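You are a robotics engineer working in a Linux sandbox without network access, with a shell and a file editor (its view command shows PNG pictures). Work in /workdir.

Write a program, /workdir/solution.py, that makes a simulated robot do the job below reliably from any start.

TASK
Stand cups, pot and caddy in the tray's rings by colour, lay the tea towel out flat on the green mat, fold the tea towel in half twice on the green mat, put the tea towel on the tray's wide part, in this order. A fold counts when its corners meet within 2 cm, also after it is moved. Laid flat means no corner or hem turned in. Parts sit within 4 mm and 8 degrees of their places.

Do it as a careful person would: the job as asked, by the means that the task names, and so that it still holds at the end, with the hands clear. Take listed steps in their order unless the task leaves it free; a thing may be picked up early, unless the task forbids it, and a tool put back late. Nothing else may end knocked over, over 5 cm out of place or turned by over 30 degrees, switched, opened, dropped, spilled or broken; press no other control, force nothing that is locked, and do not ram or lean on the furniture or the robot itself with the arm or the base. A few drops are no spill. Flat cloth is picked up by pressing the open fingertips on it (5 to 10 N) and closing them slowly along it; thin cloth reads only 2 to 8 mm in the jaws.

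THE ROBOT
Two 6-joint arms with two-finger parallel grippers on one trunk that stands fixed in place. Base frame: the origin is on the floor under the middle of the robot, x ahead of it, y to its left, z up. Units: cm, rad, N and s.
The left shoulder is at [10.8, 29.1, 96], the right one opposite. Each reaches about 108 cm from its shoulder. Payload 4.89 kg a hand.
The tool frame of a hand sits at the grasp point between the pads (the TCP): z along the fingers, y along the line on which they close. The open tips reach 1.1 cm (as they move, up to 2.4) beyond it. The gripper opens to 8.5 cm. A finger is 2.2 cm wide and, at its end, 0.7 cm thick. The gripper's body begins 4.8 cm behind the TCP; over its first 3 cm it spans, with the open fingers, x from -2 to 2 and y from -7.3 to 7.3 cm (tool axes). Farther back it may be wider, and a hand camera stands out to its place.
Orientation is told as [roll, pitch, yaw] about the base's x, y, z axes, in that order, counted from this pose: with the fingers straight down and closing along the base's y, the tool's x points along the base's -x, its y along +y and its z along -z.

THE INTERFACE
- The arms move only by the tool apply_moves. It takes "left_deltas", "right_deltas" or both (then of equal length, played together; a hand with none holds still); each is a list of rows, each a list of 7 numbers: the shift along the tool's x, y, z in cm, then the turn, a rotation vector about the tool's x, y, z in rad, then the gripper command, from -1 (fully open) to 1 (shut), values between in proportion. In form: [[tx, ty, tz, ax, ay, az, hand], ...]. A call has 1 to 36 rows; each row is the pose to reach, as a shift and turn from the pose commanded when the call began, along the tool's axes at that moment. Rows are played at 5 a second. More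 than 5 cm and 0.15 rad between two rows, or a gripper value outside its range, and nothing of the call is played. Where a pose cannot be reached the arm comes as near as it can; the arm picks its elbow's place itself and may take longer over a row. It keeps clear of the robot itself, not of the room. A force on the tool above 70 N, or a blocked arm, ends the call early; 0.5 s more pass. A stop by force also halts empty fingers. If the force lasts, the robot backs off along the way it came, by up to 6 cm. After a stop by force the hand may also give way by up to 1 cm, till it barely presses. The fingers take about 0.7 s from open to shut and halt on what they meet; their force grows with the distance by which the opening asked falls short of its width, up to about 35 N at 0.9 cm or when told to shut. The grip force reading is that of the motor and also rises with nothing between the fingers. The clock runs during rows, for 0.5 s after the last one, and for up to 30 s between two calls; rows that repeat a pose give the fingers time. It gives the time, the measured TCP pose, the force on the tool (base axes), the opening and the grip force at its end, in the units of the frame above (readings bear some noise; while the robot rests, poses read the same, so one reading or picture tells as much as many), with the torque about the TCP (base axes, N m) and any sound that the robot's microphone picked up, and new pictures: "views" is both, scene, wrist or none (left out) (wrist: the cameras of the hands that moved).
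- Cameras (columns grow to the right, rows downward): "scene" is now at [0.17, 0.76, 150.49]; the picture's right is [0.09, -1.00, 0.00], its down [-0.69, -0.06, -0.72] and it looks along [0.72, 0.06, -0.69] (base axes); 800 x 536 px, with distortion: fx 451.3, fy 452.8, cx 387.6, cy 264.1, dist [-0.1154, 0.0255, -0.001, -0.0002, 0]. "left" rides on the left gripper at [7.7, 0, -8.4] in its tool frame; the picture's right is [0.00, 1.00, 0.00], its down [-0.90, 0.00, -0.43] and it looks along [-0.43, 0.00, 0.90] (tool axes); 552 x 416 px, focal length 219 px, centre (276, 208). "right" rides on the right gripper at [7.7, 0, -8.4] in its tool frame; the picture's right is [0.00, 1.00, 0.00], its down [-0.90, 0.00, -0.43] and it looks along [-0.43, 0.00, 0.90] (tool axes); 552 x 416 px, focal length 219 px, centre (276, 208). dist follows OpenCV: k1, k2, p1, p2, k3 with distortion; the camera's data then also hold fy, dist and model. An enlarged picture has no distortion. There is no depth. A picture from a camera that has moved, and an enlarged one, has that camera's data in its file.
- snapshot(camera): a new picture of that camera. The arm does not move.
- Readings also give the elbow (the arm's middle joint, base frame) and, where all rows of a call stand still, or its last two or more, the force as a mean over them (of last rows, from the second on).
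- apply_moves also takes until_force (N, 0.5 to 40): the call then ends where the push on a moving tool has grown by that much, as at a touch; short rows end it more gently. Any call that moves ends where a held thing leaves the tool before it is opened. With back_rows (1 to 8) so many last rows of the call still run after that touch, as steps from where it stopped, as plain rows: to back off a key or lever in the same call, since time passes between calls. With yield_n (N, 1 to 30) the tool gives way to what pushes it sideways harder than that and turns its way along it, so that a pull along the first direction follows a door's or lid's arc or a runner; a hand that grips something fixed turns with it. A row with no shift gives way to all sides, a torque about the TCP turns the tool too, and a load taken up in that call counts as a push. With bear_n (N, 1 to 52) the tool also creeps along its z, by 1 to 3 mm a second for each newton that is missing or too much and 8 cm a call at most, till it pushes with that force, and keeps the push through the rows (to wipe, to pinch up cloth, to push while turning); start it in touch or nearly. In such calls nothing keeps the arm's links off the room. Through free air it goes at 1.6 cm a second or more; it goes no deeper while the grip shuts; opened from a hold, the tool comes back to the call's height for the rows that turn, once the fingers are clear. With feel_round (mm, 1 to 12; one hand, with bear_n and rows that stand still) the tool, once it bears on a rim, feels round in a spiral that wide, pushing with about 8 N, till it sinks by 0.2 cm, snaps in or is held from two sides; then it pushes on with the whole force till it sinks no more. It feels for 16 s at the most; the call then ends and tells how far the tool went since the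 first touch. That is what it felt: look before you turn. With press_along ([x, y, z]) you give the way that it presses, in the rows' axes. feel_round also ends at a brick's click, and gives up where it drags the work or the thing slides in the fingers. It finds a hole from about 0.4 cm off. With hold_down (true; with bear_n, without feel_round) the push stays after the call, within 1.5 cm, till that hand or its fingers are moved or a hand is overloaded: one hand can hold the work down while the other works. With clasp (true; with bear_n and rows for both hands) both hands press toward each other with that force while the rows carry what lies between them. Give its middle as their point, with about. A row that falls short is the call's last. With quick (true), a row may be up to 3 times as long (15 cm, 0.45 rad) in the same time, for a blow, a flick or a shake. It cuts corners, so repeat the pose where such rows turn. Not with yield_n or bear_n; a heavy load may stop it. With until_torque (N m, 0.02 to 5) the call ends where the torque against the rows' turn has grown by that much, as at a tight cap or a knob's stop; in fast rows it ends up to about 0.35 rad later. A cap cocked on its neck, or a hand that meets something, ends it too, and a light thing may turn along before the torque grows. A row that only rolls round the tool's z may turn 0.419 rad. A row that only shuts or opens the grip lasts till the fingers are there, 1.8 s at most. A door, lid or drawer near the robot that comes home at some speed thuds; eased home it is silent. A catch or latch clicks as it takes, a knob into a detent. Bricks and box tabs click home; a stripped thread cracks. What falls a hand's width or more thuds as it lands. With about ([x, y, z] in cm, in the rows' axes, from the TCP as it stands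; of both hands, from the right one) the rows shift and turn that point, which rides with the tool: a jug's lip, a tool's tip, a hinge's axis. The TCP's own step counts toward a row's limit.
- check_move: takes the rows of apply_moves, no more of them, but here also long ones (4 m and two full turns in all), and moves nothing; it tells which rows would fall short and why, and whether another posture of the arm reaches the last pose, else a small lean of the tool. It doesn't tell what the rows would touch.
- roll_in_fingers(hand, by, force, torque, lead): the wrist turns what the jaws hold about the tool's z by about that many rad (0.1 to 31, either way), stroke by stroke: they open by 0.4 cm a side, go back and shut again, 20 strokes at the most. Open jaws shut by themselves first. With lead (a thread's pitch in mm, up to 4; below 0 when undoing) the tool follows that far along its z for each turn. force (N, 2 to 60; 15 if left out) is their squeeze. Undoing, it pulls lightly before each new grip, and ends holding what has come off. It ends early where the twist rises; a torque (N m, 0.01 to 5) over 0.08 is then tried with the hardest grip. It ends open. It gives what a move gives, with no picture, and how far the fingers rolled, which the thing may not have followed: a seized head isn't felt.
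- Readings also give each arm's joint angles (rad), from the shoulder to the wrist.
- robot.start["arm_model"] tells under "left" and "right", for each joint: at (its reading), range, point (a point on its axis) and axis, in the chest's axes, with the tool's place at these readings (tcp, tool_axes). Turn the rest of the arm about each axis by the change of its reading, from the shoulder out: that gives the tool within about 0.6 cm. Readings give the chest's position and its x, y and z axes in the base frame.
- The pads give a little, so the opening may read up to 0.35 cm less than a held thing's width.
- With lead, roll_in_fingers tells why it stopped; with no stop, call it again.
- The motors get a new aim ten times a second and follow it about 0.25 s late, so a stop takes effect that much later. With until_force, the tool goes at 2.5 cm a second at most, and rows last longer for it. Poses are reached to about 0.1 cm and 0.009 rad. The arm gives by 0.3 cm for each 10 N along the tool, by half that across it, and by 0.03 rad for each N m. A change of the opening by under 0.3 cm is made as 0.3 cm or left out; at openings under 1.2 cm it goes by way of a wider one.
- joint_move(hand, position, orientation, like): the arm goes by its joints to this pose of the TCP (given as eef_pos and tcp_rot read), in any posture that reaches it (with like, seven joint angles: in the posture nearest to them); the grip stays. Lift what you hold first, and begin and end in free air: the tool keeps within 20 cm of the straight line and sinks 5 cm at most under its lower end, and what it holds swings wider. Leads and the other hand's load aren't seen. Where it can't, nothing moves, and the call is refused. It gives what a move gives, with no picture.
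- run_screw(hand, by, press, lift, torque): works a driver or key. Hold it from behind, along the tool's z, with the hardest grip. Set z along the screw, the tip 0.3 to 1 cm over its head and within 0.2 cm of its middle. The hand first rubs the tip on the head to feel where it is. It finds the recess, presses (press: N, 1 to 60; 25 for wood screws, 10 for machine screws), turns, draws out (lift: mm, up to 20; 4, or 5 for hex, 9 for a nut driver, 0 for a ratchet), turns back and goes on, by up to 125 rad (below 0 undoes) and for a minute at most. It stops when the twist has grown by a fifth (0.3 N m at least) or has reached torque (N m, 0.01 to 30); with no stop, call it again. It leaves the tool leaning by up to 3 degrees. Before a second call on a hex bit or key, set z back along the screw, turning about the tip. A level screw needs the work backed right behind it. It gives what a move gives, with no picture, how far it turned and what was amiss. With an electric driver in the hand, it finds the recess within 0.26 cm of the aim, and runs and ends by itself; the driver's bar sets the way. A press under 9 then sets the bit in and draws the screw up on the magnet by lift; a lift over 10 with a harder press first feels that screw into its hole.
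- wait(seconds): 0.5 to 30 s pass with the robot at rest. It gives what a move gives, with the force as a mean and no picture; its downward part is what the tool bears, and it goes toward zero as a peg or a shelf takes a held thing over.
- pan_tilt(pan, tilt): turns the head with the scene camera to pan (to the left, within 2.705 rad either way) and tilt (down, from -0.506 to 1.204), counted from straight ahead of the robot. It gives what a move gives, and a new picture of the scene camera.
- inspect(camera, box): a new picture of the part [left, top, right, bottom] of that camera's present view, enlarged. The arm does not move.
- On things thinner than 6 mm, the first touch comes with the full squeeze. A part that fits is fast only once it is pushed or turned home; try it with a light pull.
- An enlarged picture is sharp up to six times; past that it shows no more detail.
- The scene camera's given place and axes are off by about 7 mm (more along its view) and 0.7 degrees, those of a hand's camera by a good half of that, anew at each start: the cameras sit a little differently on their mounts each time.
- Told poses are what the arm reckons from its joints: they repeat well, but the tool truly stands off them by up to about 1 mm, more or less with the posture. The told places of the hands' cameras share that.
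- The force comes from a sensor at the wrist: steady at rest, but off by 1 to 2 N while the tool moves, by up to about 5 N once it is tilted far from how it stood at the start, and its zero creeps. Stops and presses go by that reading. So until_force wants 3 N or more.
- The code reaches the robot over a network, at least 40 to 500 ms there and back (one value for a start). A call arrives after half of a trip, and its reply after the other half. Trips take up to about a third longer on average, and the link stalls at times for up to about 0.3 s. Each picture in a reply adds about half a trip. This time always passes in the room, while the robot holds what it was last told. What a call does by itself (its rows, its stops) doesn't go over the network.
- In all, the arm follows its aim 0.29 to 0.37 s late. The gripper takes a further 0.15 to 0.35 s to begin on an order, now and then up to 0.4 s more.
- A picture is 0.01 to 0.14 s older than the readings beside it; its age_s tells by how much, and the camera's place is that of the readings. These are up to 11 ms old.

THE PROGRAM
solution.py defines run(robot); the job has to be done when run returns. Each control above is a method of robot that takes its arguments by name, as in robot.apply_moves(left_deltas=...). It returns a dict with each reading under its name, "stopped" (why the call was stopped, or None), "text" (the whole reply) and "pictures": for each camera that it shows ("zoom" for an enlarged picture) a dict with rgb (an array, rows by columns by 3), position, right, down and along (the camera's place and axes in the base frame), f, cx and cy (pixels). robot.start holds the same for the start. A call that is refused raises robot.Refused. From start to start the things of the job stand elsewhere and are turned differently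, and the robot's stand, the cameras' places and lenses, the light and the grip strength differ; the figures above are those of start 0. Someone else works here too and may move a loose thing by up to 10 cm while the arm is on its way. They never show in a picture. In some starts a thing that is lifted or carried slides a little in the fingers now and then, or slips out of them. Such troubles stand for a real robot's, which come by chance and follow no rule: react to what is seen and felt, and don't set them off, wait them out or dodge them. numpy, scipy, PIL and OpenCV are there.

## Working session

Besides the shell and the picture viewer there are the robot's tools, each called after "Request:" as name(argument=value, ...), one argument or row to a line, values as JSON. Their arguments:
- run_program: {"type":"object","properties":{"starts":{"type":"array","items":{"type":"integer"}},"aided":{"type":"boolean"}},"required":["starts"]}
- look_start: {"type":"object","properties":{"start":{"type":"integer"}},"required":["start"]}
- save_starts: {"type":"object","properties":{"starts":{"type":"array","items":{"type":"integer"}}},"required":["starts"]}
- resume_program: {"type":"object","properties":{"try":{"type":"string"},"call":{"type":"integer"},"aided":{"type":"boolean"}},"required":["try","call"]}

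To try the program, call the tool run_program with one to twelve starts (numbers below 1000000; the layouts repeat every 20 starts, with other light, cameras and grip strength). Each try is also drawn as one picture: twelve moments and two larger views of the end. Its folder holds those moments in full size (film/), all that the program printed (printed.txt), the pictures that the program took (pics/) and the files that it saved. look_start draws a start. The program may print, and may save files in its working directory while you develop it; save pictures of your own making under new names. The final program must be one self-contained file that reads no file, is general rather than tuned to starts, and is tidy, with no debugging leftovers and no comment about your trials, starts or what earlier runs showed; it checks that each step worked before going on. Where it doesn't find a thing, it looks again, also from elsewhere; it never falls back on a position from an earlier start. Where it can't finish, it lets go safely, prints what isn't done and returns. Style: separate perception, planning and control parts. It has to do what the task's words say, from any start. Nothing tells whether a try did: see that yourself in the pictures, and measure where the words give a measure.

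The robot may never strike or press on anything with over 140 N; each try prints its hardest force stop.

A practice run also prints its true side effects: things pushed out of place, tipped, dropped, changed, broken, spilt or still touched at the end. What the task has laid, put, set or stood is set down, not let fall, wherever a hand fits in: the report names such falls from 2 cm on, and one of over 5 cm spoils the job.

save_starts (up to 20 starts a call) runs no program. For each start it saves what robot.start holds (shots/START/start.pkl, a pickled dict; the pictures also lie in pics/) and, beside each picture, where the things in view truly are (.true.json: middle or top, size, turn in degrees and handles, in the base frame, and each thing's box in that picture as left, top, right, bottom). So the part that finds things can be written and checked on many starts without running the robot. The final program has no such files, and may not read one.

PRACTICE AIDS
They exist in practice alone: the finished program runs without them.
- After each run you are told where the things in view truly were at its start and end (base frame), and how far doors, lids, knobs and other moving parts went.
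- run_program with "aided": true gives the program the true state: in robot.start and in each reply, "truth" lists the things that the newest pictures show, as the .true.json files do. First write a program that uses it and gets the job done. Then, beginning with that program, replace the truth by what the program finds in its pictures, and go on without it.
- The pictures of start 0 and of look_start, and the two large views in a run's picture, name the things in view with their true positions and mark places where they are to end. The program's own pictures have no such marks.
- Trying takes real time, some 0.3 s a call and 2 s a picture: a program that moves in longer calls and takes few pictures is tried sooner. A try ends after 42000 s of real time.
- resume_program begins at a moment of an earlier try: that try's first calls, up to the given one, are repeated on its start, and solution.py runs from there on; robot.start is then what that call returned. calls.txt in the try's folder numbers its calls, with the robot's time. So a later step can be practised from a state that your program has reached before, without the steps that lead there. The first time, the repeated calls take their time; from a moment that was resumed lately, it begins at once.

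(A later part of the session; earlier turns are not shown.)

```bash
cd /workdir; cat src/60_rig.py src/62_cloth.py src/70_table.py src/90_run.py
```

```text
# ======================================================================================
# Control: arms, grippers and cameras
# ======================================================================================

BRISK, STEADY, GENTLE = 4.8, 3.0, 1.0
PARKED = {"left": Pose([48.0, 62.0, 104.0]), "right": Pose([50.0, -50.0, 104.0])}


class Rig:
    """The robot, commanded in poses of the base frame. Paces are in cm a row."""

    def __init__(self, robot):
        self.robot, self.reply = robot, robot.start
        self.arms = {hand: Arm(robot.start, hand) for hand in HANDS}
        self.asked = {hand: min(FULLY_OPEN, self.opening(hand)) for hand in HANDS}
        self.lenses = dict(robot.start["pictures"])
        self.mounts = {camera: np.zeros(6) for camera in self.lenses}
        self.whites = {camera: white_of(picture["rgb"]) for camera, picture in self.lenses.items()}

    def call(self, control, **arguments):
        try:
            return getattr(self.robot, control)(**arguments)
        except self.robot.Refused as refusal:
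            raise Trouble(f"{control} was refused ({refusal})") from None

    def pose(self, hand):
        axes = Rotation.from_euler("xyz", self.reply[hand + "_tcp_rot"]).as_matrix() @ TOOL_DOWN
        return Pose.from_axes(self.reply[hand + "_eef_pos"], axes,
                              self.arms[hand].rough_yaw(self.reply[hand + "_joint angles"]))

    def opening(self, hand):
        return self.reply[hand + "_width"]

    def tip(self, hand):
        return self.pose(hand).place_of(tip_reach(self.opening(hand)) * UP)

    @staticmethod
    def row(base, pose, opening):
        return [*map(float, (pose.position - base.position) @ base.axes),
                *map(float, Rotation.from_matrix(base.axes.T @ pose.axes).as_rotvec()),
                float(1 - 2 * opening / FULLY_OPEN)]

    def play(self, rows, openings=None, **options):
        """Plays rows of poses, in as many calls as it takes; tells whether they all ran.

        A call also ends where an arm lags a little or cloth drops off the fingers. The rows are
        then taken up from there.
        """
        first, total = 0, min(map(len, rows.values()), default=0)
        while first < total:
            bases = {hand: self.pose(hand) for hand in rows}
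            carrying = any(self.opening(hand) > max(self.asked[hand] + 0.15, 3.0) for hand in rows)
            indices = list(itertools.takewhile(
                lambda index: all(bases[hand].turn_to(rows[hand][index]) < 2.4 for hand in rows),
                range(first, min(first + 36, total))))
            self.reply = self.call("apply_moves", **options, **{hand + "_deltas": [
                self.row(bases[hand], rows[hand][index], openings[index] if openings else self.asked[hand])
                for index in indices] for hand in rows})
            stopped = self.reply["stopped"]
            if stopped and (carrying or "left the tool" not in stopped):
                return False
            gaps = [max(self.pose(hand).gap_to(rows[hand][index]) for hand in rows) for index in indices]
            if not stopped and min(gaps) > 1.6:
                raise Trouble("an arm fell short of a pose")
            ran_out = not stopped and gaps[-1] < max(min(gaps) + 0.1, 1.0)
            first = indices[-1] + 1 if ran_out else max(indices[np.argmin(gaps)], first + 1)
        return True

    def move(self, paths, pace=BRISK):
        """Moves one hand or both together along lists of poses."""
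        paths = {hand: [self.pose(hand), *map(self.arms[hand].eased, path)]
                 for hand, path in paths.items()}
        if paths and not self.play(path_rows(paths, pace)):
            raise Trouble(self.reply["stopped"])

    def go(self, hand, *poses, pace=BRISK):
        self.move({hand: poses}, pace)

    def go_until_touch(self, hand, *poses, pace, force=4.0):
        """Moves along poses; tells whether the hand met something on the way."""
        return not self.play(path_rows({hand: [self.pose(hand), *poses]}, pace), until_force=force)

    def feel_for_hole(self, hand):
        """Presses what the hand holds down and feels round until it sinks."""
        pose = self.pose(hand)
        self.play({hand: [pose] * 2}, bear_n=8.0, feel_round=5.0,
                  press_along=[*map(float, -UP @ pose.axes)])

    def preset(self, hands, opening):
        """Asks for an opening that the jaws take during the next move."""
        self.asked.update({hand: opening for hand in hands})

    def grip(self, hands, opening):
        """Sets the opening of the hands' jaws and waits for them."""
        self.preset(hands, opening)
        self.play({hand: [self.pose(hand)] for hand in hands})

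    def shut_on_ground(self, hands, press):
        """Shuts the jaws slowly and with their tips pressing down."""
        for _ in range(3):
            count = round(max(map(self.opening, hands)) / 0.45) + 1
            deltas = {}
            for hand in hands:
                pose, first = self.pose(hand), min(self.opening(hand), FULLY_OPEN)
                steps = [first, first, *np.linspace(first, 0.0, count), 0.0]
                deltas[hand + "_deltas"] = [self.row(pose, pose, step * (step > 1.25)) for step in steps]
            self.reply = self.call("apply_moves", **deltas, bear_n=press)
            if not self.reply["stopped"]:
                break
        self.preset(hands, 0.0)

    def rise(self, hands, z, pace=STEADY):
        """Lifts the hands that are lower than z straight up to that height."""
        poses = {hand: self.pose(hand) for hand in hands}
        self.move({hand: [pose.raised_to(z)] for hand, pose in poses.items()
                   if pose.position[2] < z - 1}, pace)

    def park(self, hands):
        self.move({hand: [PARKED[hand]] for hand in hands if self.pose(hand).gap_to(PARKED[hand]) > 2})

    def turn_head(self, pan, tilt):
        self.reply = self.call("pan_tilt", pan=pan, tilt=tilt)
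        self.lenses["scene"] = self.reply["pictures"]["scene"]

    def picture(self, camera, framing=None):
        """A new picture; enlarged round the points of framing, if they are given."""
        if framing is None:
            return self.call("snapshot", camera=camera)["pictures"][camera]
        lens = self.lenses[camera]
        if camera in HANDS:
            pose = self.pose(camera)
            axes = zip(("right", "down", "along"), CAMERA_AXES @ pose.axes.T)
            lens = dict(lens, position=pose.place_of(CAMERA_PLACE), **dict(axes))
        pixels = View(lens, self.mounts[camera]).project(framing)[0]
        size = np.array(lens["rgb"].shape[1::-1])
        half = size / 2 * np.clip((np.ptp(pixels, axis=0) / size).max(), 0.17, 0.98)
        middle = np.clip((pixels.min(axis=0) + pixels.max(axis=0)) / 2, half, size - half)
        box = [int(round(value)) for value in (*(middle - half), *(middle + half))]
        return self.call("inspect", camera=camera, box=box)["pictures"]["zoom"]

    def view(self, camera, picture):
        return View(picture, self.mounts[camera], self.whites[camera],
                    self.opening(camera) if camera in HANDS else None)

    def look(self, camera, framing=None):
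        return self.view(camera, self.picture(camera, framing))


# ======================================================================================
# Control: pinching, stretching, sliding and letting go of cloth
# ======================================================================================

PINCH_PRESS, SLIDE_PRESS = 8.0, 5.0


def set_fingertips_down(rig, poses, clear_z):
    """Brings the hands by way of a clear height to just above the poses; an idle one makes room."""
    rig.rise(HANDS, clear_z, BRISK)
    rig.park([hand for hand in HANDS if hand not in poses])
    rig.move({hand: [pose.raised_to(clear_z), pose.shifted(3.5 * UP)]
              for hand, pose in poses.items()})
    rig.move({hand: [pose.shifted(0.4 * UP)] for hand, pose in poses.items()}, GENTLE)


def holds_cloth(rig, hand):
    return rig.asked[hand] == 0.0 and 0.06 < rig.opening(hand) < 2.2


def check_hold(rig, hands):
    if not all(holds_cloth(rig, hand) for hand in hands):
        raise Trouble("the towel is not between the fingers")


def take_cloth(rig, pinches, clear_z):
    """Presses the open fingertips on the cloth, shuts them and checks that they hold it."""
    for hand, pinch in pinches.items():
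        rig.preset([hand], pinch.opening)
    set_fingertips_down(rig, {hand: pinch.pose for hand, pinch in pinches.items()}, clear_z)
    rig.shut_on_ground(pinches, PINCH_PRESS)
    check_hold(rig, pinches)


def carry_cloth(rig, paths, pace):
    rig.move(paths, pace)
    check_hold(rig, paths)


def pull_taut(rig, longest, pace):
    """Moves the hands apart along y until the cloth between them is taut; returns its span."""
    def span():
        return rig.tip("left")[1] - rig.tip("right")[1]

    shift = at_height(LEFTWARD * max(longest - span(), 0.0) / 2, 0.0)
    paths = {hand: [rig.pose(hand), rig.pose(hand).shifted(SIDE[hand] * shift)] for hand in HANDS}
    rig.play(path_rows(paths, pace), until_force=3.0)
    check_hold(rig, HANDS)
    return span()


def release_cloth(rig, hands, clear_z):
    """Opens the jaws if they are shut and draws the fingers back along themselves, then up."""
    rig.grip([hand for hand in hands if rig.asked[hand] < 2.8], 2.8)
    rig.move({hand: [pose.shifted(-5.0 * pose.axes[:, 2])]
              for hand in hands for pose in [rig.pose(hand)]}, 2.0)
    rig.rise(hands, clear_z, BRISK)


def slide_cloth(rig, strokes, opening, clear_z, pace=GENTLE):
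    """Presses the open fingertips on the cloth and slides it along strokes."""
    rig.preset(strokes, opening)
    set_fingertips_down(rig, {hand: poses[0] for hand, poses in strokes.items()}, clear_z)
    rows = path_rows(strokes, pace)
    for first in range(0, min(map(len, rows.values())), 32):
        above = {hand: (rig.pose(hand).position - rows[hand][first].position) * UP for hand in rows}
        rig.play({hand: [rig.pose(hand)] * 4 + [pose.shifted(above[hand]) for pose in poses[first:][:32]]
                  for hand, poses in rows.items()}, bear_n=SLIDE_PRESS)
    rig.rise(strokes, clear_z)


def scoop_cloth(rig, strokes, clear_z):
    """Takes the open fingertips along strokes without pressing."""
    rig.preset(strokes, PINCH_OPENING)
    set_fingertips_down(rig, {hand: poses[0] for hand, poses in strokes.items()}, clear_z)
    rig.move(strokes, 0.4)
    rig.rise(strokes, clear_z)


def work_jaws(rig, grips, stations):
    """Plays one row for each station of face grips, with the opening that it tells."""
    rig.preset(grips, stations[-1][-1])
    rig.play(grip_paths(grips, stations), [opening for *_, opening in stations])


def take_hem(rig, grips, approach, clear_z):
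    """Takes a hem that hangs over the table's edge by its faces; tells whether all hands have it."""
    around, lifting, shutting = approach
    rig.park([hand for hand in HANDS if hand not in grips])
    rig.preset(grips, FULLY_OPEN)
    rig.move(grip_paths(grips, around[:1]))
    rig.move(grip_paths(grips, around[1:]), STEADY)
    rig.move(grip_paths(grips, lifting), 0.7)
    work_jaws(rig, grips, shutting)
    if all(holds_cloth(rig, hand) for hand in grips):
        return True
    release_cloth(rig, grips, clear_z)
    return False


# ======================================================================================
# The job: getting to know the table
# ======================================================================================

@dataclass
class Table:
    z: float
    mat: Rectangle
    edge_x: float = None

    @property
    def clear_z(self):
        """The height at which a hand passes over everything on the table."""
        return self.z + 13.0

    @property
    def near_x(self):
        return self.mat.centre[0] - self.mat.width / 2

    @property
    def farthest_x(self):
        """How far ahead a raised hand may go: the window sill juts out over the table's back."""
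        return self.mat.centre[0] + self.mat.width / 2 - 3.0

    @property
    def left_y(self):
        return self.mat.centre[1] + self.mat.length / 2

    @property
    def tray_side(self):
        """The corners of the region that holds the tray, the things and the heaped towel."""
        return self.mat.centre + (-32.0, 0.0), self.mat.centre + (32.0, 75.0)

    @property
    def other_side(self):
        return self.mat.centre + (-34.0, -50.0), self.mat.centre + (34.0, 0.0)


def locate_mat(rig, variant):
    """The table with its rough height, and the head's view of it."""
    place = ((60.0, -15.0), (68.0, -35.0), (62.0, 0.0))[variant % 3]
    rig.move({"left": [PARKED["left"]], "right": [Pose(at_height(place, 108.0))]})
    from_hand = rig.look("right")
    rig.park(HANDS)
    if variant:
        rig.turn_head(0.15 * (-1) ** variant, 0.8)
    from_head = rig.look("scene")
    z = guess_table_height(from_head, from_hand)
    mat = z and find_mat(from_head, z)
    if not mat:
        raise Trouble("the green mat was not found")
    return Table(z, mat), from_head


def touch_table(rig, table):
    """The table's exact height, felt with the fingertips on the mat."""
    def tip_at(z):
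        return Pose.placing(tip_reach(3.0) * UP, at_height(table.mat.point(-0.3, 0.4), z), 0.0, (0, 0))

    rig.preset(["right"], 3.0)
    rig.go("right", tip_at(max(table.z + 15, rig.tip("right")[2] - 15)))
    if not rig.go_until_touch("right", tip_at(table.z - 10), pace=0.45):
        raise Trouble("the table was not felt under the mat")
    z = rig.tip("right")[2]
    rig.rise(["right"], z + 15)
    return z


def calibrate_cameras(rig, table, variant):
    """Finds each camera's colour cast and true mounting, and with them the exact table."""
    targets = {"right": table.mat.point(-0.4, 0.45), "left": table.mat.point(0.75, 0.4)}
    pictures = {hand: [] for hand in targets}
    rig.preset(HANDS, FULLY_OPEN)
    for standoff, yaw, tilt in ((36, 1.1, -0.15), (30, 0.4, 0.4), (44, 0.0, 0.0), (38, -1.1, -0.1)):
        rig.move({hand: [rig.arms[hand].viewpoint(at_height(target, table.z), standoff + 2 * variant,
                                                  yaw, tilt)] for hand, target in targets.items()})
        for hand in targets:
            pictures[hand].append(rig.picture(hand))
    rig.park(HANDS)
    pictures["scene"] = [rig.picture("scene", at_height(table.mat.corners(3.0), table.z))]
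    mat = table.mat
    for camera, shots in pictures.items():
        opening = FULLY_OPEN if camera in HANDS else None
        white = table_white([View(shot, opening=opening) for shot in shots], mat, table.z)
        mount, mat, misfit = calibrate_mount(shots, white, opening, mat, table.z)
        if misfit > 1.0:
            raise Trouble(f"the {camera} camera does not show the mat's edges clearly")
        rig.whites[camera], rig.mounts[camera] = white, mount
    edge_x = table_edge_x([rig.view("right", shot) for shot in pictures["right"]], mat, table.z)
    if edge_x is None:
        raise Trouble("the table's near edge was not found")
    return Table(table.z, mat, edge_x)


def measure_table(rig):
    """Finds the table and the mat and calibrates the cameras; from other places if need be."""
    for variant in range(4):
        try:
            table, view = locate_mat(rig, variant)
            table.z = touch_table(rig, table)
            table.mat = find_mat(view, table.z) or table.mat
            return calibrate_cameras(rig, table, variant)
        except Trouble as trouble:
            print(f"Looking again: {trouble}.")
            rig.rise(HANDS, PARKED["right"].position[2])
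    raise Trouble("the table and the mat could not be measured")


# ======================================================================================
# The job as a whole
# ======================================================================================

def withdraw(rig):
    """Opens the jaws where they are and takes the hands up and away."""
    for hand in HANDS:
        try:
            if rig.asked[hand] < rig.opening(hand) - 0.07:
                rig.grip([hand], min(rig.opening(hand) + 2.0, FULLY_OPEN))
            rig.rise([hand], PARKED[hand].position[2] - 10.0)
            rig.park([hand])
        except Trouble as trouble:
            print(f"The {hand} hand could not be taken away: {trouble}.")


def run(robot):
    rig = Rig(robot)
    to_do = ["stand cups, pot and caddy in their rings",
             "spread the towel, fold it twice and put it on the tray",
             "make sure that cups, pot and caddy still stand in their rings"]
    try:
        table = measure_table(rig)
        tea_set = seat_tea_set(rig, table)
        del to_do[0]
        fold_onto_tray(rig, table, tea_set)
        del to_do[0]
        seat_tea_set(rig, table, tea_set)
        print("Done.")
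    except Trouble as trouble:
        print(f"Stopped: {trouble}. Not done: {'; '.join(to_do)}.")
    withdraw(rig)
```

```bash
cd /workdir; cat src/30_towel.py src/74_towel.py src/75_flat.py
```

```text
# ======================================================================================
# Perception: the towel
# ======================================================================================

TOWEL_LENGTH, TOWEL_WIDTH = 43.3, 29.4
TOWEL_AREA = TOWEL_LENGTH * TOWEL_WIDTH
STRIPE_PITCH, STRIPE_WIDTH = 4.92, 1.03


def thin_blue(rgb, seen, cell):
    """Which cells of a top view are blue and too narrow for anything but a stripe."""
    blue = is_blue(rgb) & seen
    return blue & ~opened(blue, 2.0 / cell)


def stripe_spots(view, low, high, z, spacing=2.0):
    """Places at height z in a region where the towel's blue stripes are seen."""
    top = TopView(view, low, high, z, 0.25)
    stripes = thin_blue(top.rgb, top.seen, top.cell)
    spots = top.grid[stripes & heaviest_patch(closed(stripes, 12), stripes)]
    return spacing * np.unique(np.rint(spots / spacing), axis=0)


def stripes_end(spots, outward):
    """Where the stripes of a heap end on one side, and the way that they run there."""
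    near_end = spots[spots @ outward > (spots @ outward).max() - 5.0]
    gaps = (near_end[:, None] - near_end).reshape(-1, 2)
    gaps = gaps[np.linalg.norm(gaps, axis=1) < 3.0]
    way = np.linalg.eigh(gaps.T @ gaps + 0.1 * len(gaps) * np.outer(outward, outward))[1][:, 1]
    way = way * np.sign(way @ outward)
    last = near_end[near_end @ way > (near_end @ way).max() - 3.0] @ left_of(way)
    return (near_end @ way).max() * way + (last.min() + last.max()) / 2 * left_of(way), way


@dataclass(eq=False)
class Tip:
    """A point of the towel's outline that juts out, with the directions of its two edges.

    likeness (0 to 1) tells how much it looks like one of the towel's own corners; then
    `along` follows the long hem.
    """
    place: np.ndarray
    along: np.ndarray
    across: np.ndarray
    likeness: float


@dataclass
class Corner:
    """Where a corner of the spread towel belongs, and how far inward of that the cloth begins."""
    place: np.ndarray
    inward: np.ndarray
    lack: float

    @property
    def is_turned_in(self):
        return self.lack > 0.85


class TowelView:
    """The towel's outline and stripes, as one view shows them on a plain, level ground."""

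    CELL = 0.15

    def __init__(self, view, ground, z, has_ground_colour):
        corners = ground.corners(2.0)
        self.top = top = TopView(view, corners.min(axis=0), corners.max(axis=0), z + 0.15, self.CELL)
        rgb = cv2.GaussianBlur(top.rgb, (0, 0), 0.8)
        within = (ground.margin(top.grid) > 0.35) & top.seen
        self.stripes = thin_blue(rgb, within, self.CELL)
        self.bare = has_ground_colour(rgb) & within
        if self.bare.any():
            tints = np.stack(chroma(rgb), axis=-1)
            usual = np.median(tints[self.bare], axis=0)
            self.bare &= tints @ usual > usual @ usual / 2
        cloth = heaviest_patch(opened(within & ~self.bare, 2), self.stripes)
        self.outline = self.trace_outline(cloth) if (cloth & self.stripes).any() else np.zeros((0, 2))
        cloth = np.zeros(cloth.shape, np.uint8)
        if len(self.outline):
            self.outline = self.sharpened(self.outline, view, z + 0.15)
            cv2.fillPoly(cloth, [np.int32(np.rint((self.outline - top.low) / self.CELL))[:, ::-1]], 1)
        self.area = cloth.sum() * self.CELL ** 2
        self.is_open = self.area > 0.75 * TOWEL_AREA
        self.depth = (ndimage.distance_transform_edt(cloth)
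                      - ndimage.distance_transform_edt(1 - cloth)) * self.CELL

    def trace_outline(self, cloth, step=0.2):
        """Evenly spaced points round the cloth, counterclockwise."""
        contours = cv2.findContours(np.uint8(cloth), cv2.RETR_EXTERNAL, cv2.CHAIN_APPROX_NONE)[0]
        points = self.top.place(max(contours, key=len)[::-1, 0, ::-1])
        points = ndimage.gaussian_filter1d(points, 1.0, axis=0, mode="wrap")
        if cv2.contourArea(np.float32(points), oriented=True) < 0:
            points = points[::-1]
        travelled = np.r_[0, np.cumsum(np.linalg.norm(np.diff(points, axis=0), axis=1))]
        stations = np.arange(0, travelled[-1], step)
        return np.stack([np.interp(stations, travelled, axis) for axis in points.T], axis=1)

    @staticmethod
    def sharpened(outline, view, z):
        """The outline, moved sideways to where the picture changes most steeply."""
        tangents = ndimage.gaussian_filter1d(outline, 2.0, axis=0, order=1, mode="wrap")
        normals = tangents[:, ::-1] * (1, -1) / (np.linalg.norm(tangents, axis=1)[:, None] + 1e-9)
        offsets = np.arange(-0.9, 0.61, 0.05)
        colours = view.sample(view.rgb, at_height(
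            outline[:, None] + offsets[:, None] * normals[:, None], z))[0]
        steepness = np.linalg.norm(ndimage.gaussian_filter1d(colours, 1.5, axis=1, order=1), axis=2)
        shifts = offsets[np.argmax(steepness * (np.abs(offsets + 0.1) < 0.45), axis=1)]
        return outline + ndimage.median_filter(shifts, 7, mode="wrap")[:, None] * normals

    def quadrangle(self):
        return Quadrangle.fitting(self.outline)

    def corners(self):
        """The quadrangle's corners, each with how much of it is missing from the outline."""
        corners = []
        for place, following in self.quadrangle.sides:
            ways = np.array([rotated(unit(following - place), angle)
                             for angle in np.linspace(0.35, 1.22, 30)])
            lacks = ((self.outline - place) @ ways.T).min(axis=0)
            corners.append(Corner(place, ways[np.argmax(lacks)], lacks.max()))
        return corners

    def is_spread(self, leeway):
        """Whether the towel shows its full size, with at most small corners turned in."""
        if self.area < 0.95 * TOWEL_AREA:
            return False
        outline = self.quadrangle
        lack = max(TOWEL_WIDTH - outline.depths.min(), TOWEL_LENGTH - outline.breadths.min(),
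                   outline.misfit(self.outline))
        return lack < leeway and max(corner.lack for corner in self.corners) < 3.6

    def is_folded_to(self, length, width, leeway):
        """Whether the outline is that of layers which lie on each other and have this size."""
        if self.area < 0.85 * length * width:
            return False
        outline = self.quadrangle
        shorter, longer = sorted((outline.depths, outline.breadths), key=sum)
        return max(*(longer - length), *(shorter - width), outline.misfit(self.outline)) < leeway

    def stripe_normals(self):
        """The direction across each stripe as a complex number of twice its angle; else zero."""
        dx, dy = np.gradient(ndimage.gaussian_filter(np.float32(self.stripes), 2.0))
        doubled = ndimage.gaussian_filter((dx + 1j * dy) ** 2, 4.0)
        return self.stripes * doubled / (np.abs(doubled) + 1e-9)

    def striped_share(self, start, end):
        """The share of a line beside which stripes run along it, as they do by an open long hem."""
        across = left_of(unit(end - start))
        normals = self.top.lookup(self.stripe_normals, np.linspace(start, end, 24)[2:-2, None]
                                  + np.arange(-5.5, 5.6, 0.3)[:, None] * across)
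        return ((normals / complex(*across) ** 2).real > 0.8).any(axis=1).mean()

    def tips(self):
        """The outline's jutting points."""
        ahead, behind = (np.roll(self.outline, shift, axis=0) - self.outline for shift in (-10, 10))
        angles = (np.arctan2(*behind.T[::-1]) - np.arctan2(*ahead.T[::-1])) % (2 * math.pi)
        sharpest = (angles == ndimage.minimum_filter1d(angles, 15, mode="wrap")) & (angles < 2.35)
        return [self.tip_at(index) for index in np.flatnonzero(sharpest)]

    def tip_at(self, index):
        """The tip at a point of the outline, read as the kind of corner that it resembles most."""
        sides = [self.outline.take(index + way * np.arange(3, 19), axis=0, mode="wrap")
                 for way in (1, -1)]
        lines = [(side.mean(axis=0), unit(side[8:].mean(axis=0) - side[:8].mean(axis=0)))
                 for side in sides]
        (a, first), (b, second) = lines
        crossing = a + first * np.linalg.lstsq(np.c_[first, -second], b - a, rcond=None)[0][0]
        place = crossing if distance(crossing, self.outline[index]) < 0.8 else self.outline[index]
        bend = max(np.abs((side - middle) @ left_of(way)).max()
                   for side, (middle, way) in zip(sides, lines))
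        squareness = math.exp(-(first @ second / 0.45) ** 2 - (bend / 0.5) ** 2)
        squareness *= self.top.lookup(self.bare, place - 0.7 * unit(first + second))
        return max((Tip(place, along, across, squareness * self.match(place, along, across, blue_hem))
                    for along, across in ((first, second), (second, first))
                    for blue_hem in (True, False)), key=lambda tip: tip.likeness)

    def match(self, corner, along, across, blue_hem):
        """How well (0 to 1) the stripes next to a point are those at a corner of the towel."""
        def blue_at(depths):
            runs = np.linspace(0.6, 3.6, 11)[:, None, None]
            return self.top.lookup(self.stripes, corner + runs * along + depths[:, None] * across)

        white_width = TOWEL_WIDTH % STRIPE_PITCH - STRIPE_WIDTH
        stripe = (0.0 if blue_hem else white_width) + STRIPE_WIDTH * np.array([0.15, 0.5, 0.85])
        gap = (STRIPE_WIDTH if blue_hem else 0.0) + np.linspace(0.5, white_width - 0.7, 6)
        return float(blue_at(stripe).any(axis=1).mean() * (1 - blue_at(gap).mean()) ** 4)


# ======================================================================================
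# The job: bringing the towel onto the mat and spreading it
# ======================================================================================

def flat_middle(table):
    """Where the spread towel's middle is meant to be: on the mat's near part, in easy reach."""
    return np.array([table.near_x + 4.0 + TOWEL_WIDTH / 2, table.mat.centre[1]])


def look_at_mat(rig, table):
    """The towel as the right hand's camera sees it from above the mat."""
    middle = flat_middle(table) + 1.5 * AHEAD
    rig.move({"left": [Pose([table.near_x + 5.0, table.left_y + 22.0, table.z + 24.0], -0.6)],
              "right": [rig.arms["right"].viewpoint(at_height(middle, table.z), 52.0)]})
    frame = Rectangle(middle + 2.0 * AHEAD, LEFTWARD, table.mat.length + 4, 48.0)
    view = rig.look("right", at_height(frame.corners(), table.z))
    return TowelView(view, table.mat, table.z, is_green)


def draw_out(rig, table, hand, pinch):
    """Lifts the pinched towel till it hangs freely and draws it out across the mat."""
    other = HANDS[1 - HANDS.index(hand)]
    hang = math.hypot(TOWEL_LENGTH, TOWEL_WIDTH) - 3.0
    travel = hang + (7.0 if hand == "left" else 0.0)  # the table is free only on the tray's side
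    last = np.array([table.near_x + 7.0, table.mat.centre[1] - SIDE[hand] * 20.5])
    turned = turn_between(pinch.ridge, TRAIL[hand])
    rig.rise([other], table.z + 20, BRISK)
    rig.park([other])
    carry_cloth(rig, {hand: [
        pinch.at(pinch.spot, table.z + 12), pinch.at(pinch.spot, table.z + hang + 1, turned / 2),
        *(pinch.at(last + (travel - gone) * TRAIL[hand], table.z + height, turned)
          for gone, height in laying_track(hang - 1.0, travel, 1.6))]}, 4.0)
    release_cloth(rig, [hand], table.clear_z)


def fetch_towel(rig, table, tea_set, misses):
    """Brings the towel onto the mat from wherever the head sees its stripes."""
    rig.park(HANDS)
    view = rig.look("scene")
    seen = {"left": stripe_spots(view, *table.tray_side, table.z + 2.0),
            "right": stripe_spots(view, *table.other_side, table.z + 2.0)}
    hand = "right" if len(seen["right"]) > 2 * len(seen["left"]) + 10 else "left"
    middle = seen[hand].mean(axis=0) if len(seen[hand]) > 3 else np.mean(table.tray_side, axis=0)
    for standoff in (46.0, 30.0):
        rig.go(hand, rig.arms[hand].viewpoint(at_height(middle, table.z), standoff, 0.0, -0.2))
        spots = stripe_spots(rig.look(hand), middle - 30, middle + 30, table.z + 1.0, 0.25)
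        if len(spots) < 40:
            raise Trouble("the towel was not found")
        middle = spots[SIDE[hand] * (spots[:, 1] - np.median(spots[:, 1])) >= 0].mean(axis=0)
    pinch = plan_fetch(rig.arms, hand, spots, tea_set.obstacles_for(None), misses)
    if pinch is None:
        raise Trouble("the fingers cannot get at the towel")
    misses.places.append(pinch.spot)
    take_cloth(rig, {hand: pinch}, table.clear_z)
    draw_out(rig, table, hand, pinch)


def spread_out(rig, table, pinches, way):
    """Lifts the towel with both hands, pulls it taut and lays it out.

    Returns the way it went, or None if it turned out to be held by its diagonal. Then it is laid
    toward the robot, with its tips drawn in so that they stay on the mat.
    """
    take_cloth(rig, pinches, table.clear_z)
    hold, hang, travel, middle = Hold(pinches), TOWEL_WIDTH - 3.4, 38.0, flat_middle(table)
    hold.span -= 1.5
    carry_cloth(rig, hold.paths(hold.lifting(middle, math.pi / 2, table.z, hang + 2.8)), 4.0)
    hold.span = pull_taut(rig, math.hypot(TOWEL_LENGTH, TOWEL_WIDTH), 0.3) - 0.5
    by_diagonal = hold.span > TOWEL_LENGTH
    way = -AHEAD if by_diagonal else way
    stations = [(middle + (gone - travel + 16.0) * way, table.z + height, math.pi / 2)
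                for gone, height in laying_track(hang, travel, 2.0, 16.0)]
    carry_cloth(rig, hold.paths(stations[:1]), STEADY)
    carry_cloth(rig, hold.paths(stations[1:]), STEADY)
    if by_diagonal:
        hold.span = TOWEL_LENGTH - 1.0
        carry_cloth(rig, hold.paths(stations[-1:]), GENTLE)
    release_cloth(rig, HANDS, table.clear_z)
    return None if by_diagonal else way


def open_further(rig, table, towel, misses, ways):
    """Takes the towel on the mat by two tips if two are far enough apart, else by one.

    Returns the way in which both hands laid it out by a hem, if they did. `ways` lists that for
    the lifts so far; what has been tried several times over makes way for something else.
    """
    repeated = [way for way in ways[-2:] if way is not None]
    pinches, way = plan_spread(rig.arms, towel, table.z, misses, sum(repeated, np.zeros(2)) / 3)
    if pinches and (towel.is_open or len(ways) % 6):
        misses.places += [pinch.spot for pinch in pinches.values()]
        return spread_out(rig, table, pinches, way)
    lift = plan_lift(rig.arms, towel, table.z, misses)
    if lift is None:
        raise Trouble("no tip of the towel is within reach")
    hand, pinch = lift
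    misses.places.append(pinch.spot)
    take_cloth(rig, {hand: pinch}, table.clear_z)
    draw_out(rig, table, hand, pinch)
    return None


def free_hands(rig, table):
    """After a mishap: lets go of the towel, laying it down first if a hand has it in the air."""
    aloft = [hand for hand in HANDS if holds_cloth(rig, hand) and rig.tip(hand)[2] > table.z + 4][:1]
    release_cloth(rig, [hand for hand in HANDS if hand not in aloft and (
        holds_cloth(rig, hand) or rig.tip(hand)[2] < table.z + 6)], table.clear_z)
    for hand in aloft:
        over_table = np.maximum(rig.tip(hand)[:2], (table.near_x + 8.0, -math.inf))
        pinch = Pinch(rig.arms[hand], over_table, TRAIL[hand], 0.0, rig.pose(hand))
        try:
            draw_out(rig, table, hand, pinch)
        except Trouble:
            release_cloth(rig, [hand], table.clear_z)


# ======================================================================================
# The job: laying the towel flat. Each step takes a look at it and returns a new one.
# ======================================================================================

def lies_spread(towel, table):
    """Whether the towel shows its full size and lies across the mat, within easy reach."""
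    return (towel.is_spread(1.0) and abs(towel.quadrangle.bearing - math.pi / 2) < 0.35
            and towel.quadrangle.point(0, 0)[0] < flat_middle(table)[0] + 6.0)


def slide_into_place(rig, table, towel, way):
    goal = flat_middle(table) + TOWEL_WIDTH / 2 * way
    slide_cloth(rig, plan_slide(rig.arms, towel, way, goal[0], table.z), PINCH_OPENING, table.clear_z)
    return look_at_mat(rig, table)


def roll_out_hems(rig, table, towel, first_way):
    """Slides a nearly open towel to and fro until no long hem is turned under."""
    for way, least_share in ((first_way, 0.7), (-first_way, 0.87), (first_way, 0.87)):
        if lies_spread(towel, table) or towel.area < least_share * TOWEL_AREA:
            break
        towel = slide_into_place(rig, table, towel, way)
    return towel


def hang_over_edge(rig, table, towel, middle_y):
    strokes = plan_overhang(rig.arms, towel.quadrangle, table.edge_x, middle_y, table.z + 0.15)
    slide_cloth(rig, strokes, WIDE_OPENING, table.clear_z)
    return look_at_mat(rig, table)


def smooth_corners(rig, table, towel):
    """Lays down corners that stand up, which hardly shows from above, or that lie on top."""
    for pair in ((3, 0), (2, 1)):
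        corners = {hand: towel.corners[index] for hand, index in zip(HANDS, pair)}
        scoop_cloth(rig, {hand: plan_scoop(rig.arms[hand], corner,
                                           table.z + (0.1 if corner.is_turned_in else 0.4))
                          for hand, corner in corners.items()}, table.clear_z)
    return look_at_mat(rig, table)


def strip_near_corners(rig, table, towel):
    """Lets the near corners hang over the table's edge and draws them back over it, which
    turns them out."""
    if not any(towel.corners[index].is_turned_in for index in (0, 3)):
        return towel
    towel = hang_over_edge(rig, table, towel, table.mat.centre[1])
    return slide_into_place(rig, table, towel, AHEAD)


def bring_far_corners_near(rig, table, towel):
    """Turns the towel round on the mat if a far corner is turned in."""
    if not any(towel.corners[index].is_turned_in for index in (1, 2)):
        return towel
    for goal in (flat_middle(table) + 4.5 * AHEAD, flat_middle(table)):
        if towel.is_open:
            strokes = plan_quarter_turn(rig.arms, towel.quadrangle, goal, table.z)
            slide_cloth(rig, strokes, PINCH_OPENING, table.clear_z)
            towel = look_at_mat(rig, table)
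    return towel


def square_up(rig, table, towel):
    for _ in range(4):
        if lies_spread(towel, table) and towel.quadrangle.skew > 0.6:
            strokes = plan_squaring(rig.arms, towel.quadrangle, table.z)
            slide_cloth(rig, strokes, PINCH_OPENING, table.clear_z, 0.25)
            towel = look_at_mat(rig, table)
    return towel


def has_corners_out(towel):
    return not any(corner.is_turned_in for corner in towel.corners)


def make_neat(rig, table, towel):
    """Turns a spread towel's corners out, squares it and smooths it."""
    for cure in (strip_near_corners, smooth_corners, bring_far_corners_near, strip_near_corners,
                 smooth_corners, strip_near_corners):
        if lies_spread(towel, table) and not has_corners_out(towel):
            towel = roll_out_hems(rig, table, cure(rig, table, towel), -AHEAD)
    for step in (square_up, smooth_corners):
        if lies_spread(towel, table) and has_corners_out(towel):
            towel = step(rig, table, towel)
    return towel


def lay_flat(rig, table, tea_set):
    """Works on the towel until a fresh look shows it flat and square; returns its outline."""
    misses, ways, just_laid = Misses(), [None], True
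    for _ in range(40):
        try:
            towel = look_at_mat(rig, table)
            if just_laid:
                just_laid = False
                if ways[-1] is not None:
                    towel = roll_out_hems(rig, table, towel, -ways[-1])
                towel = make_neat(rig, table, towel)
            if lies_spread(towel, table) and has_corners_out(towel):
                return towel.quadrangle
            if towel.area < 120:
                fetch_towel(rig, table, tea_set, misses)
                ways = [None]
            else:
                ways.append(open_further(rig, table, towel, misses, ways))
            misses, just_laid = Misses(), True
        except Trouble as trouble:
            print(f"Looking again: {trouble}.")
            free_hands(rig, table)
    raise Trouble("the towel could not be laid flat")
```

```bash
cd /workdir; cat src/26_things.py src/42_grasps.py
```

```text
# ======================================================================================
# Perception: cups, pot, caddy and tray
# ======================================================================================

@dataclass(frozen=True)
class Kind:
    """A round thing: its body's profile and the level circles seen on it, as (height, radius)."""
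    name: str
    count: int
    has_colour: object
    profile: tuple
    circles: tuple
    height: float

    @property
    def radius(self):
        return max(radius for _, radius in self.profile)

    def outline(self, view, foot):
        return joined([silhouette(view, foot, self.profile, 40)]
                      + [circle(foot + z * UP, radius, round(8 * radius) + 4)
                         for z, radius in self.circles])


CUP = Kind("cup", 2, is_green, ((0, 2.05), (0.6, 2.22), (2, 2.65), (3.5, 2.76), (5.13, 2.8)),
           ((5.13, 2.8), (5.13, 2.48)), 5.2)
POT = Kind("pot", 1, is_white, ((0, 2.33), (0.8, 2.55), (1.7, 2.68), (2.6, 2.72), (4.24, 2.62)),
           ((4.24, 2.62), (5.45, 0.61)), 5.7)
CADDY = Kind("caddy", 1, is_red, ((0, 2.33), (4.9, 2.45), (5.68, 2.45)), ((5.68, 2.45),), 5.7)
KINDS = (CUP, POT, CADDY)


@dataclass(eq=False)
class Thing:
    kind: Kind
    foot: np.ndarray
    score: float = 0.0


@dataclass
class Tray:
    """The tray; `yaw` points from its rings to its wide part."""
    centre: np.ndarray
    yaw: float
    table_z: float

    HALF, WALL, HEIGHT, FLOOR = 14.2, 0.6, 1.95, 0.6
    RING_ROW, RING_PITCH, RING_HEIGHT, RING_RADII = 10.16, 6.8, 1.32, (2.51, 2.96)
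    DIVIDER = (6.17, 6.67)

    @property
    def floor_z(self):
        return self.table_z + self.FLOOR

    @property
    def footprint(self):
        return Rectangle(self.centre, heading(self.yaw), 2 * self.HALF, 2 * self.HALF)

    @property
    def wide_part(self):
        inner, divider = self.HALF - self.WALL, self.DIVIDER[0]
        return Rectangle(self.centre + (inner - divider) / 2 * heading(self.yaw),
                         left_of(heading(self.yaw)), 2 * inner, inner + divider)

    def seat(self, ring):
        """The middle of a ring's floor."""
        ahead = heading(self.yaw)
        return at_height(self.centre - self.RING_ROW * ahead
                         + (ring - 1.5) * self.RING_PITCH * left_of(ahead), self.floor_z)

    def ground_at(self, xy):
        return self.floor_z if self.footprint.margin(xy) > 0 else self.table_z

    def outline(self, fine=True):
        """The top edges of rings and walls, or only their middle lines."""
        def edges_of(pair):
            return pair if fine else [np.mean(pair)]

        ahead = at_height(heading(self.yaw), 0.0)
        aside = np.cross(UP, ahead)
        top = at_height(self.centre, self.table_z + self.HEIGHT)
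        parts = [circle(self.seat(ring) + (self.RING_HEIGHT - self.FLOOR) * UP, radius, 24)
                 for ring in range(4) for radius in edges_of(self.RING_RADII)]
        walls = [(sign * offset * out, run) for out, run in ((ahead, aside), (aside, ahead))
                 for sign in (-1, 1) for offset in edges_of((self.HALF - self.WALL, self.HALF))]
        walls += [(-offset * ahead, aside) for offset in edges_of(self.DIVIDER)]
        stations = np.linspace(-12, 12, 14)[:, None]
        parts += [(top + middle + stations * run, np.tile(run, (14, 1))) for middle, run in walls]
        return joined(parts)


def hidden_by(view, points, things):
    """Which points lie behind any of the things, as a camera sees them."""
    hidden = np.zeros(len(points), bool)
    for thing in things:
        for z in np.arange(0.0, thing.kind.height + 0.6, 1.0) + thing.foot[2]:
            share = (z - points[:, 2]) / (view.position[2] - points[:, 2])
            crossing = points[:, :2] + share[:, None] * (view.position[:2] - points[:, :2])
            near = np.linalg.norm(crossing - thing.foot[:2], axis=1) < thing.kind.radius + 0.3
            hidden |= near & (share > 0)
    return hidden


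def refine_tray(views, tray, things=(), reach=0.8):
    """The tray's exact pose near a guess, and how well it fits (0 to 1)."""
    def posed(pose):
        return Tray(pose[:2], pose[2] / 10, tray.table_z)

    def outline_in(view, pose):
        points, tangents = posed(pose).outline()
        shown = ~hidden_by(view, points, things) & view.project(points)[1]
        return points[shown], tangents[shown]

    def moved(points, pose, change):
        pivot = at_height(pose[:2], 0.0)
        return (points - pivot) @ turn(change[2] / 10 * UP).T + pivot + at_height(change, 0.0)

    def best_near(edge_maps, pose, span, step):
        shifts, options = square_of_shifts(span, step), []
        for twist in np.arange(-span, span + step / 2, step):
            scores = best_agreement(edge_maps, lambda view: outline_in(view, pose + twist * UP),
                                    shifts)
            options.append((scores.max(), pose + shifts[np.argmax(scores)] + twist * UP))
        return max(options, key=lambda option: option[0])

    edge_maps = [Edges(view, at_height(tray.centre, tray.table_z), 0.05) for view in views]
    pose = best_near(edge_maps, np.r_[tray.centre, 10 * tray.yaw], reach, 0.1)[1]
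    pose = fit_outline(edge_maps, outline_in, moved, pose, (0.18, 0.12))
    return posed(pose), best_near(edge_maps, pose, 0.0, 1.0)[0]


def find_tray(views, low, high, z):
    """The tray within a region, or None."""
    tops = [TopView(view, low, high, z + 1.2, 0.5) for view in views]
    wood = np.mean([np.float32(is_wood(top.rgb) & top.seen) for top in tops], axis=0)
    inside, around = disc(27), disc(42) - np.pad(disc(36), 6)
    density = (cv2.filter2D(wood, -1, inside / inside.sum(), borderType=cv2.BORDER_CONSTANT)
               - cv2.filter2D(wood, -1, around / around.sum(), borderType=cv2.BORDER_CONSTANT) / 2)
    centre = tops[0].place(np.unravel_index(np.argmax(density), density.shape))
    edge_maps = [Edges(view, at_height(centre, z), 0.4) for view in views]
    shifts, options = square_of_shifts(4.0, 0.5), []
    for yaw in np.radians(np.arange(0, 360, 3)):
        outline = Tray(centre, yaw, z).outline(fine=False)
        scores = best_agreement(edge_maps, lambda view: outline, shifts)
        options.append((scores.max(), Tray(centre + shifts[np.argmax(scores), :2], yaw, z)))
    tray, fit = refine_tray(views, max(options, key=lambda option: option[0])[1])
    return tray if fit > 0.35 else None


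def ring_kinds(views, tray):
    """The kind of thing whose colour each ring's floor has; None if they don't make the set."""
    votes = np.zeros((4, len(KINDS)))
    for view, ring in itertools.product(views, range(4)):
        colours, seen = view.sample(view.rgb, tray.seat(ring) + square_of_shifts(1.0, 0.5))
        votes[ring] += [(kind.has_colour(colours) & seen).sum() for kind in KINDS]
    kinds = [KINDS[index] for index in np.argmax(votes, axis=1)]
    return kinds if all(kinds.count(kind) == kind.count for kind in KINDS) else None


def colour_share(views, kind, feet):
    """How much of the flank has the kind's colour, if such a thing stood at each foot."""
    matching, shown = np.zeros(len(feet)), np.zeros(len(feet))
    for view in views:
        facing = at_height(view.position - feet, 0.0)
        facing /= np.linalg.norm(facing, axis=1, keepdims=True)
        aside = np.cross(UP, facing)
        spots = np.array([feet + 1.6 * facing + step * aside + z * UP
                          for step in (-1.2, 0.0, 1.2) for z in (2.0, 3.3)])
        colours, seen = view.sample(view.rgb, spots)
        matching += (kind.has_colour(colours) & seen).sum(axis=0)
        shown += seen.sum(axis=0)
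    return matching / np.maximum(shown, 6)


def refine_thing(views, thing, reach, plane=np.eye(3)[:2]):
    """A thing's exact place near a guess, with how well it fits (0 to 1).

    It is looked for along the two directions of plane: over the table, unless told otherwise.
    """
    kind, shifts = thing.kind, square_of_shifts(reach, 0.1)[:, :2] @ plane
    edge_maps = [Edges(view, thing.foot, 0.06) for view in views]
    scores = best_agreement(edge_maps, lambda view: kind.outline(view, thing.foot), shifts)
    foot = fit_outline(edge_maps, kind.outline,
                       lambda points, _, change: points + plane @ change @ plane,
                       thing.foot + shifts[np.argmax(scores)], (0.2, 0.12))
    score = best_agreement(edge_maps, lambda view: kind.outline(view, foot), np.zeros((1, 3)))
    return Thing(kind, foot, float(score[0]))


def search_kind(views, kind, low, high, tray):
    """Places in a region where a thing of this kind seems to stand, the likeliest first."""
    block = 4.8
    edge_maps = [Edges(view, at_height((low + high) / 2, tray.table_z), 0.22) for view in views]
    shifts, candidates = square_of_shifts(block / 2, 0.3), []
    for xy in itertools.product(*(np.arange(a + block / 2, b, block) for a, b in zip(low, high))):
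        middle = at_height(xy, tray.ground_at(xy))
        likely = shifts[colour_share(views, kind, middle + shifts) > 0.45]
        if len(likely):
            scores = best_agreement(edge_maps, lambda view: kind.outline(view, middle), likely)
            candidates.append(Thing(kind, middle + likely[np.argmax(scores)], scores.max()))
    found = []
    for rough in apart(candidates)[:kind.count + 3]:
        foot = at_height(rough.foot, tray.ground_at(rough.foot))
        found.append(refine_thing(views, Thing(kind, foot), 0.5))
    return [thing for thing in apart(found) if thing.score > 0.44]


def apart(things):
    """The things by falling score, without those that overlap a better one."""
    kept = []
    for thing in sorted(things, key=lambda thing: -thing.score):
        if all(distance(thing.foot[:2], other.foot[:2]) > 4.5 for other in kept):
            kept.append(thing)
    return kept


def find_things(views, low, high, tray):
    """The cups, pot and caddy that stand in a region; some may be missing."""
    found = apart(thing for kind in KINDS for thing in search_kind(views, kind, low, high, tray))
    return [thing for kind in KINDS
            for thing in [other for other in found if other.kind is kind][:kind.count]]


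# ======================================================================================
# Planning: how to hold a round thing on its way to a ring
# ======================================================================================

PAD_POINT = np.array([0.0, 0.0, 0.9])
CARRY_HEIGHT = 7.2
PICK_GAP, RELEASE_GAP, SQUEEZE = 1.6, 0.6, 0.7


@dataclass
class Grasp:
    """Jaws round an upright thing, leaned about their closing line so that it stays upright."""
    yaw: float
    lean: float
    lift: float = 0.0

    @property
    def foot_in_hand(self):
        """Where the thing's foot is meant to be, in tool axes."""
        sine, cosine = math.sin(self.lean), math.cos(self.lean)
        height = 1.95 + self.lift + cosine + FINGER_HALF_WIDTH * abs(sine)
        return PAD_POINT + height * np.array([sine, 0.0, cosine])

    def holding(self, tool_point, place):
        return Pose.placing(tool_point, place, self.yaw, self.lean * heading(self.yaw))

    def pose(self, foot):
        return self.holding(self.foot_in_hand, foot)


class Obstacles:
    """What stands on the table: the tray, upright things and the heaped towel."""

    def __init__(self, tray, things, towel_spots):
        self.tray = tray
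        self.posts = np.array([[*thing.foot[:2], thing.kind.radius, thing.foot[2] + thing.kind.height]
                               for thing in things]).reshape(-1, 4)
        self.soft_posts = np.array([[*spot, 1.5, tray.table_z + 5.0]
                                    for spot in towel_spots]).reshape(-1, 4)

    @staticmethod
    def room(aside, above):
        return np.hypot(np.maximum(aside, 0), np.maximum(above, 0)) + np.minimum(
            np.maximum(aside, above), 0)

    def room_to_posts(self, posts, centres, radii):
        aside = np.linalg.norm(centres[:, None, :2] - posts[:, :2], axis=2) - posts[:, 2]
        room = self.room(aside, centres[:, 2:] - posts[:, 3]) - radii[:, None]
        return room.min(initial=math.inf)

    def leave_room_for(self, pinch):
        """Whether a hand that pinches cloth is clear of the things and of the tray's walls."""
        centres, radii = hand_shape(pinch.opening)
        room = max(-self.tray.footprint.margin(pinch.spot), self.tray.wide_part.margin(pinch.spot))
        return (room > pinch.opening / 2 + 1.3
                and self.room_to_posts(self.posts, pinch.pose.place_of(centres), radii) > 0.5)

    def crowding(self, pose, shape):
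        """A cost for how near the hand comes to anything; infinite where it would touch."""
        centres, radii = pose.place_of(shape[0]), shape[1]
        heights = centres[:, 2] - self.tray.table_z
        to_tray = self.room(-self.tray.footprint.margin(centres), heights - Tray.HEIGHT)
        to_things = self.room_to_posts(self.posts, centres, radii)
        to_flats = (np.minimum(to_tray, heights) - radii).min()
        if min(to_things, to_flats) < 0.25:
            return math.inf
        return (0.5 / min(to_things, 1.8) + 0.1 / min(to_flats, 0.6)
                + 0.15 * max(0.0, -self.room_to_posts(self.soft_posts, centres, radii)))


def plan_carry(arm, thing, goal, obstacles):
    """The cheapest way to bring a thing to a goal: cost, grasp at its place, grasp at the goal."""
    def options(foot, gap, lean, lift):
        shape = hand_shape(2 * thing.kind.radius + gap)
        rise = (obstacles.tray.table_z + CARRY_HEIGHT - foot[2]) * UP
        for yaw in np.arange(-3.2, 3.2, 0.16):
            grasp = Grasp(yaw, lean, lift)
            pose = grasp.pose(foot)
            if arm.reaches(pose.shifted(rise), 1.5) and arm.reaches(pose, 1.5):
                cost = obstacles.crowding(pose, shape) + 0.04 * abs(yaw)
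                if cost < math.inf:
                    yield cost, grasp

    best = (math.inf, None, None)
    for lean, lift in sorted(itertools.product(np.arange(-0.9, 0.91, 0.1), (0.0, 0.6)),
                             key=lambda pair: abs(pair[0])):
        extra = 1.2 * lean ** 2 + 0.5 * lift
        if extra < best[0]:
            ends = itertools.product(options(thing.foot, PICK_GAP, lean, lift),
                                     options(goal, RELEASE_GAP, lean, lift))
            plans = [(extra + a + b + 0.06 * abs(pick.yaw - place.yaw), pick, place)
                     for (a, pick), (b, place) in ends]
            best = min(plans + [best], key=lambda plan: plan[0])
    return best


def ring_order(arm, tray):
    """The rings along their row from the far end on, so that the hand needn't reach over any."""
    far_first = distance(tray.seat(0), arm.base) > distance(tray.seat(3), arm.base)
    return (0, 1, 2, 3) if far_first else (3, 2, 1, 0)
```

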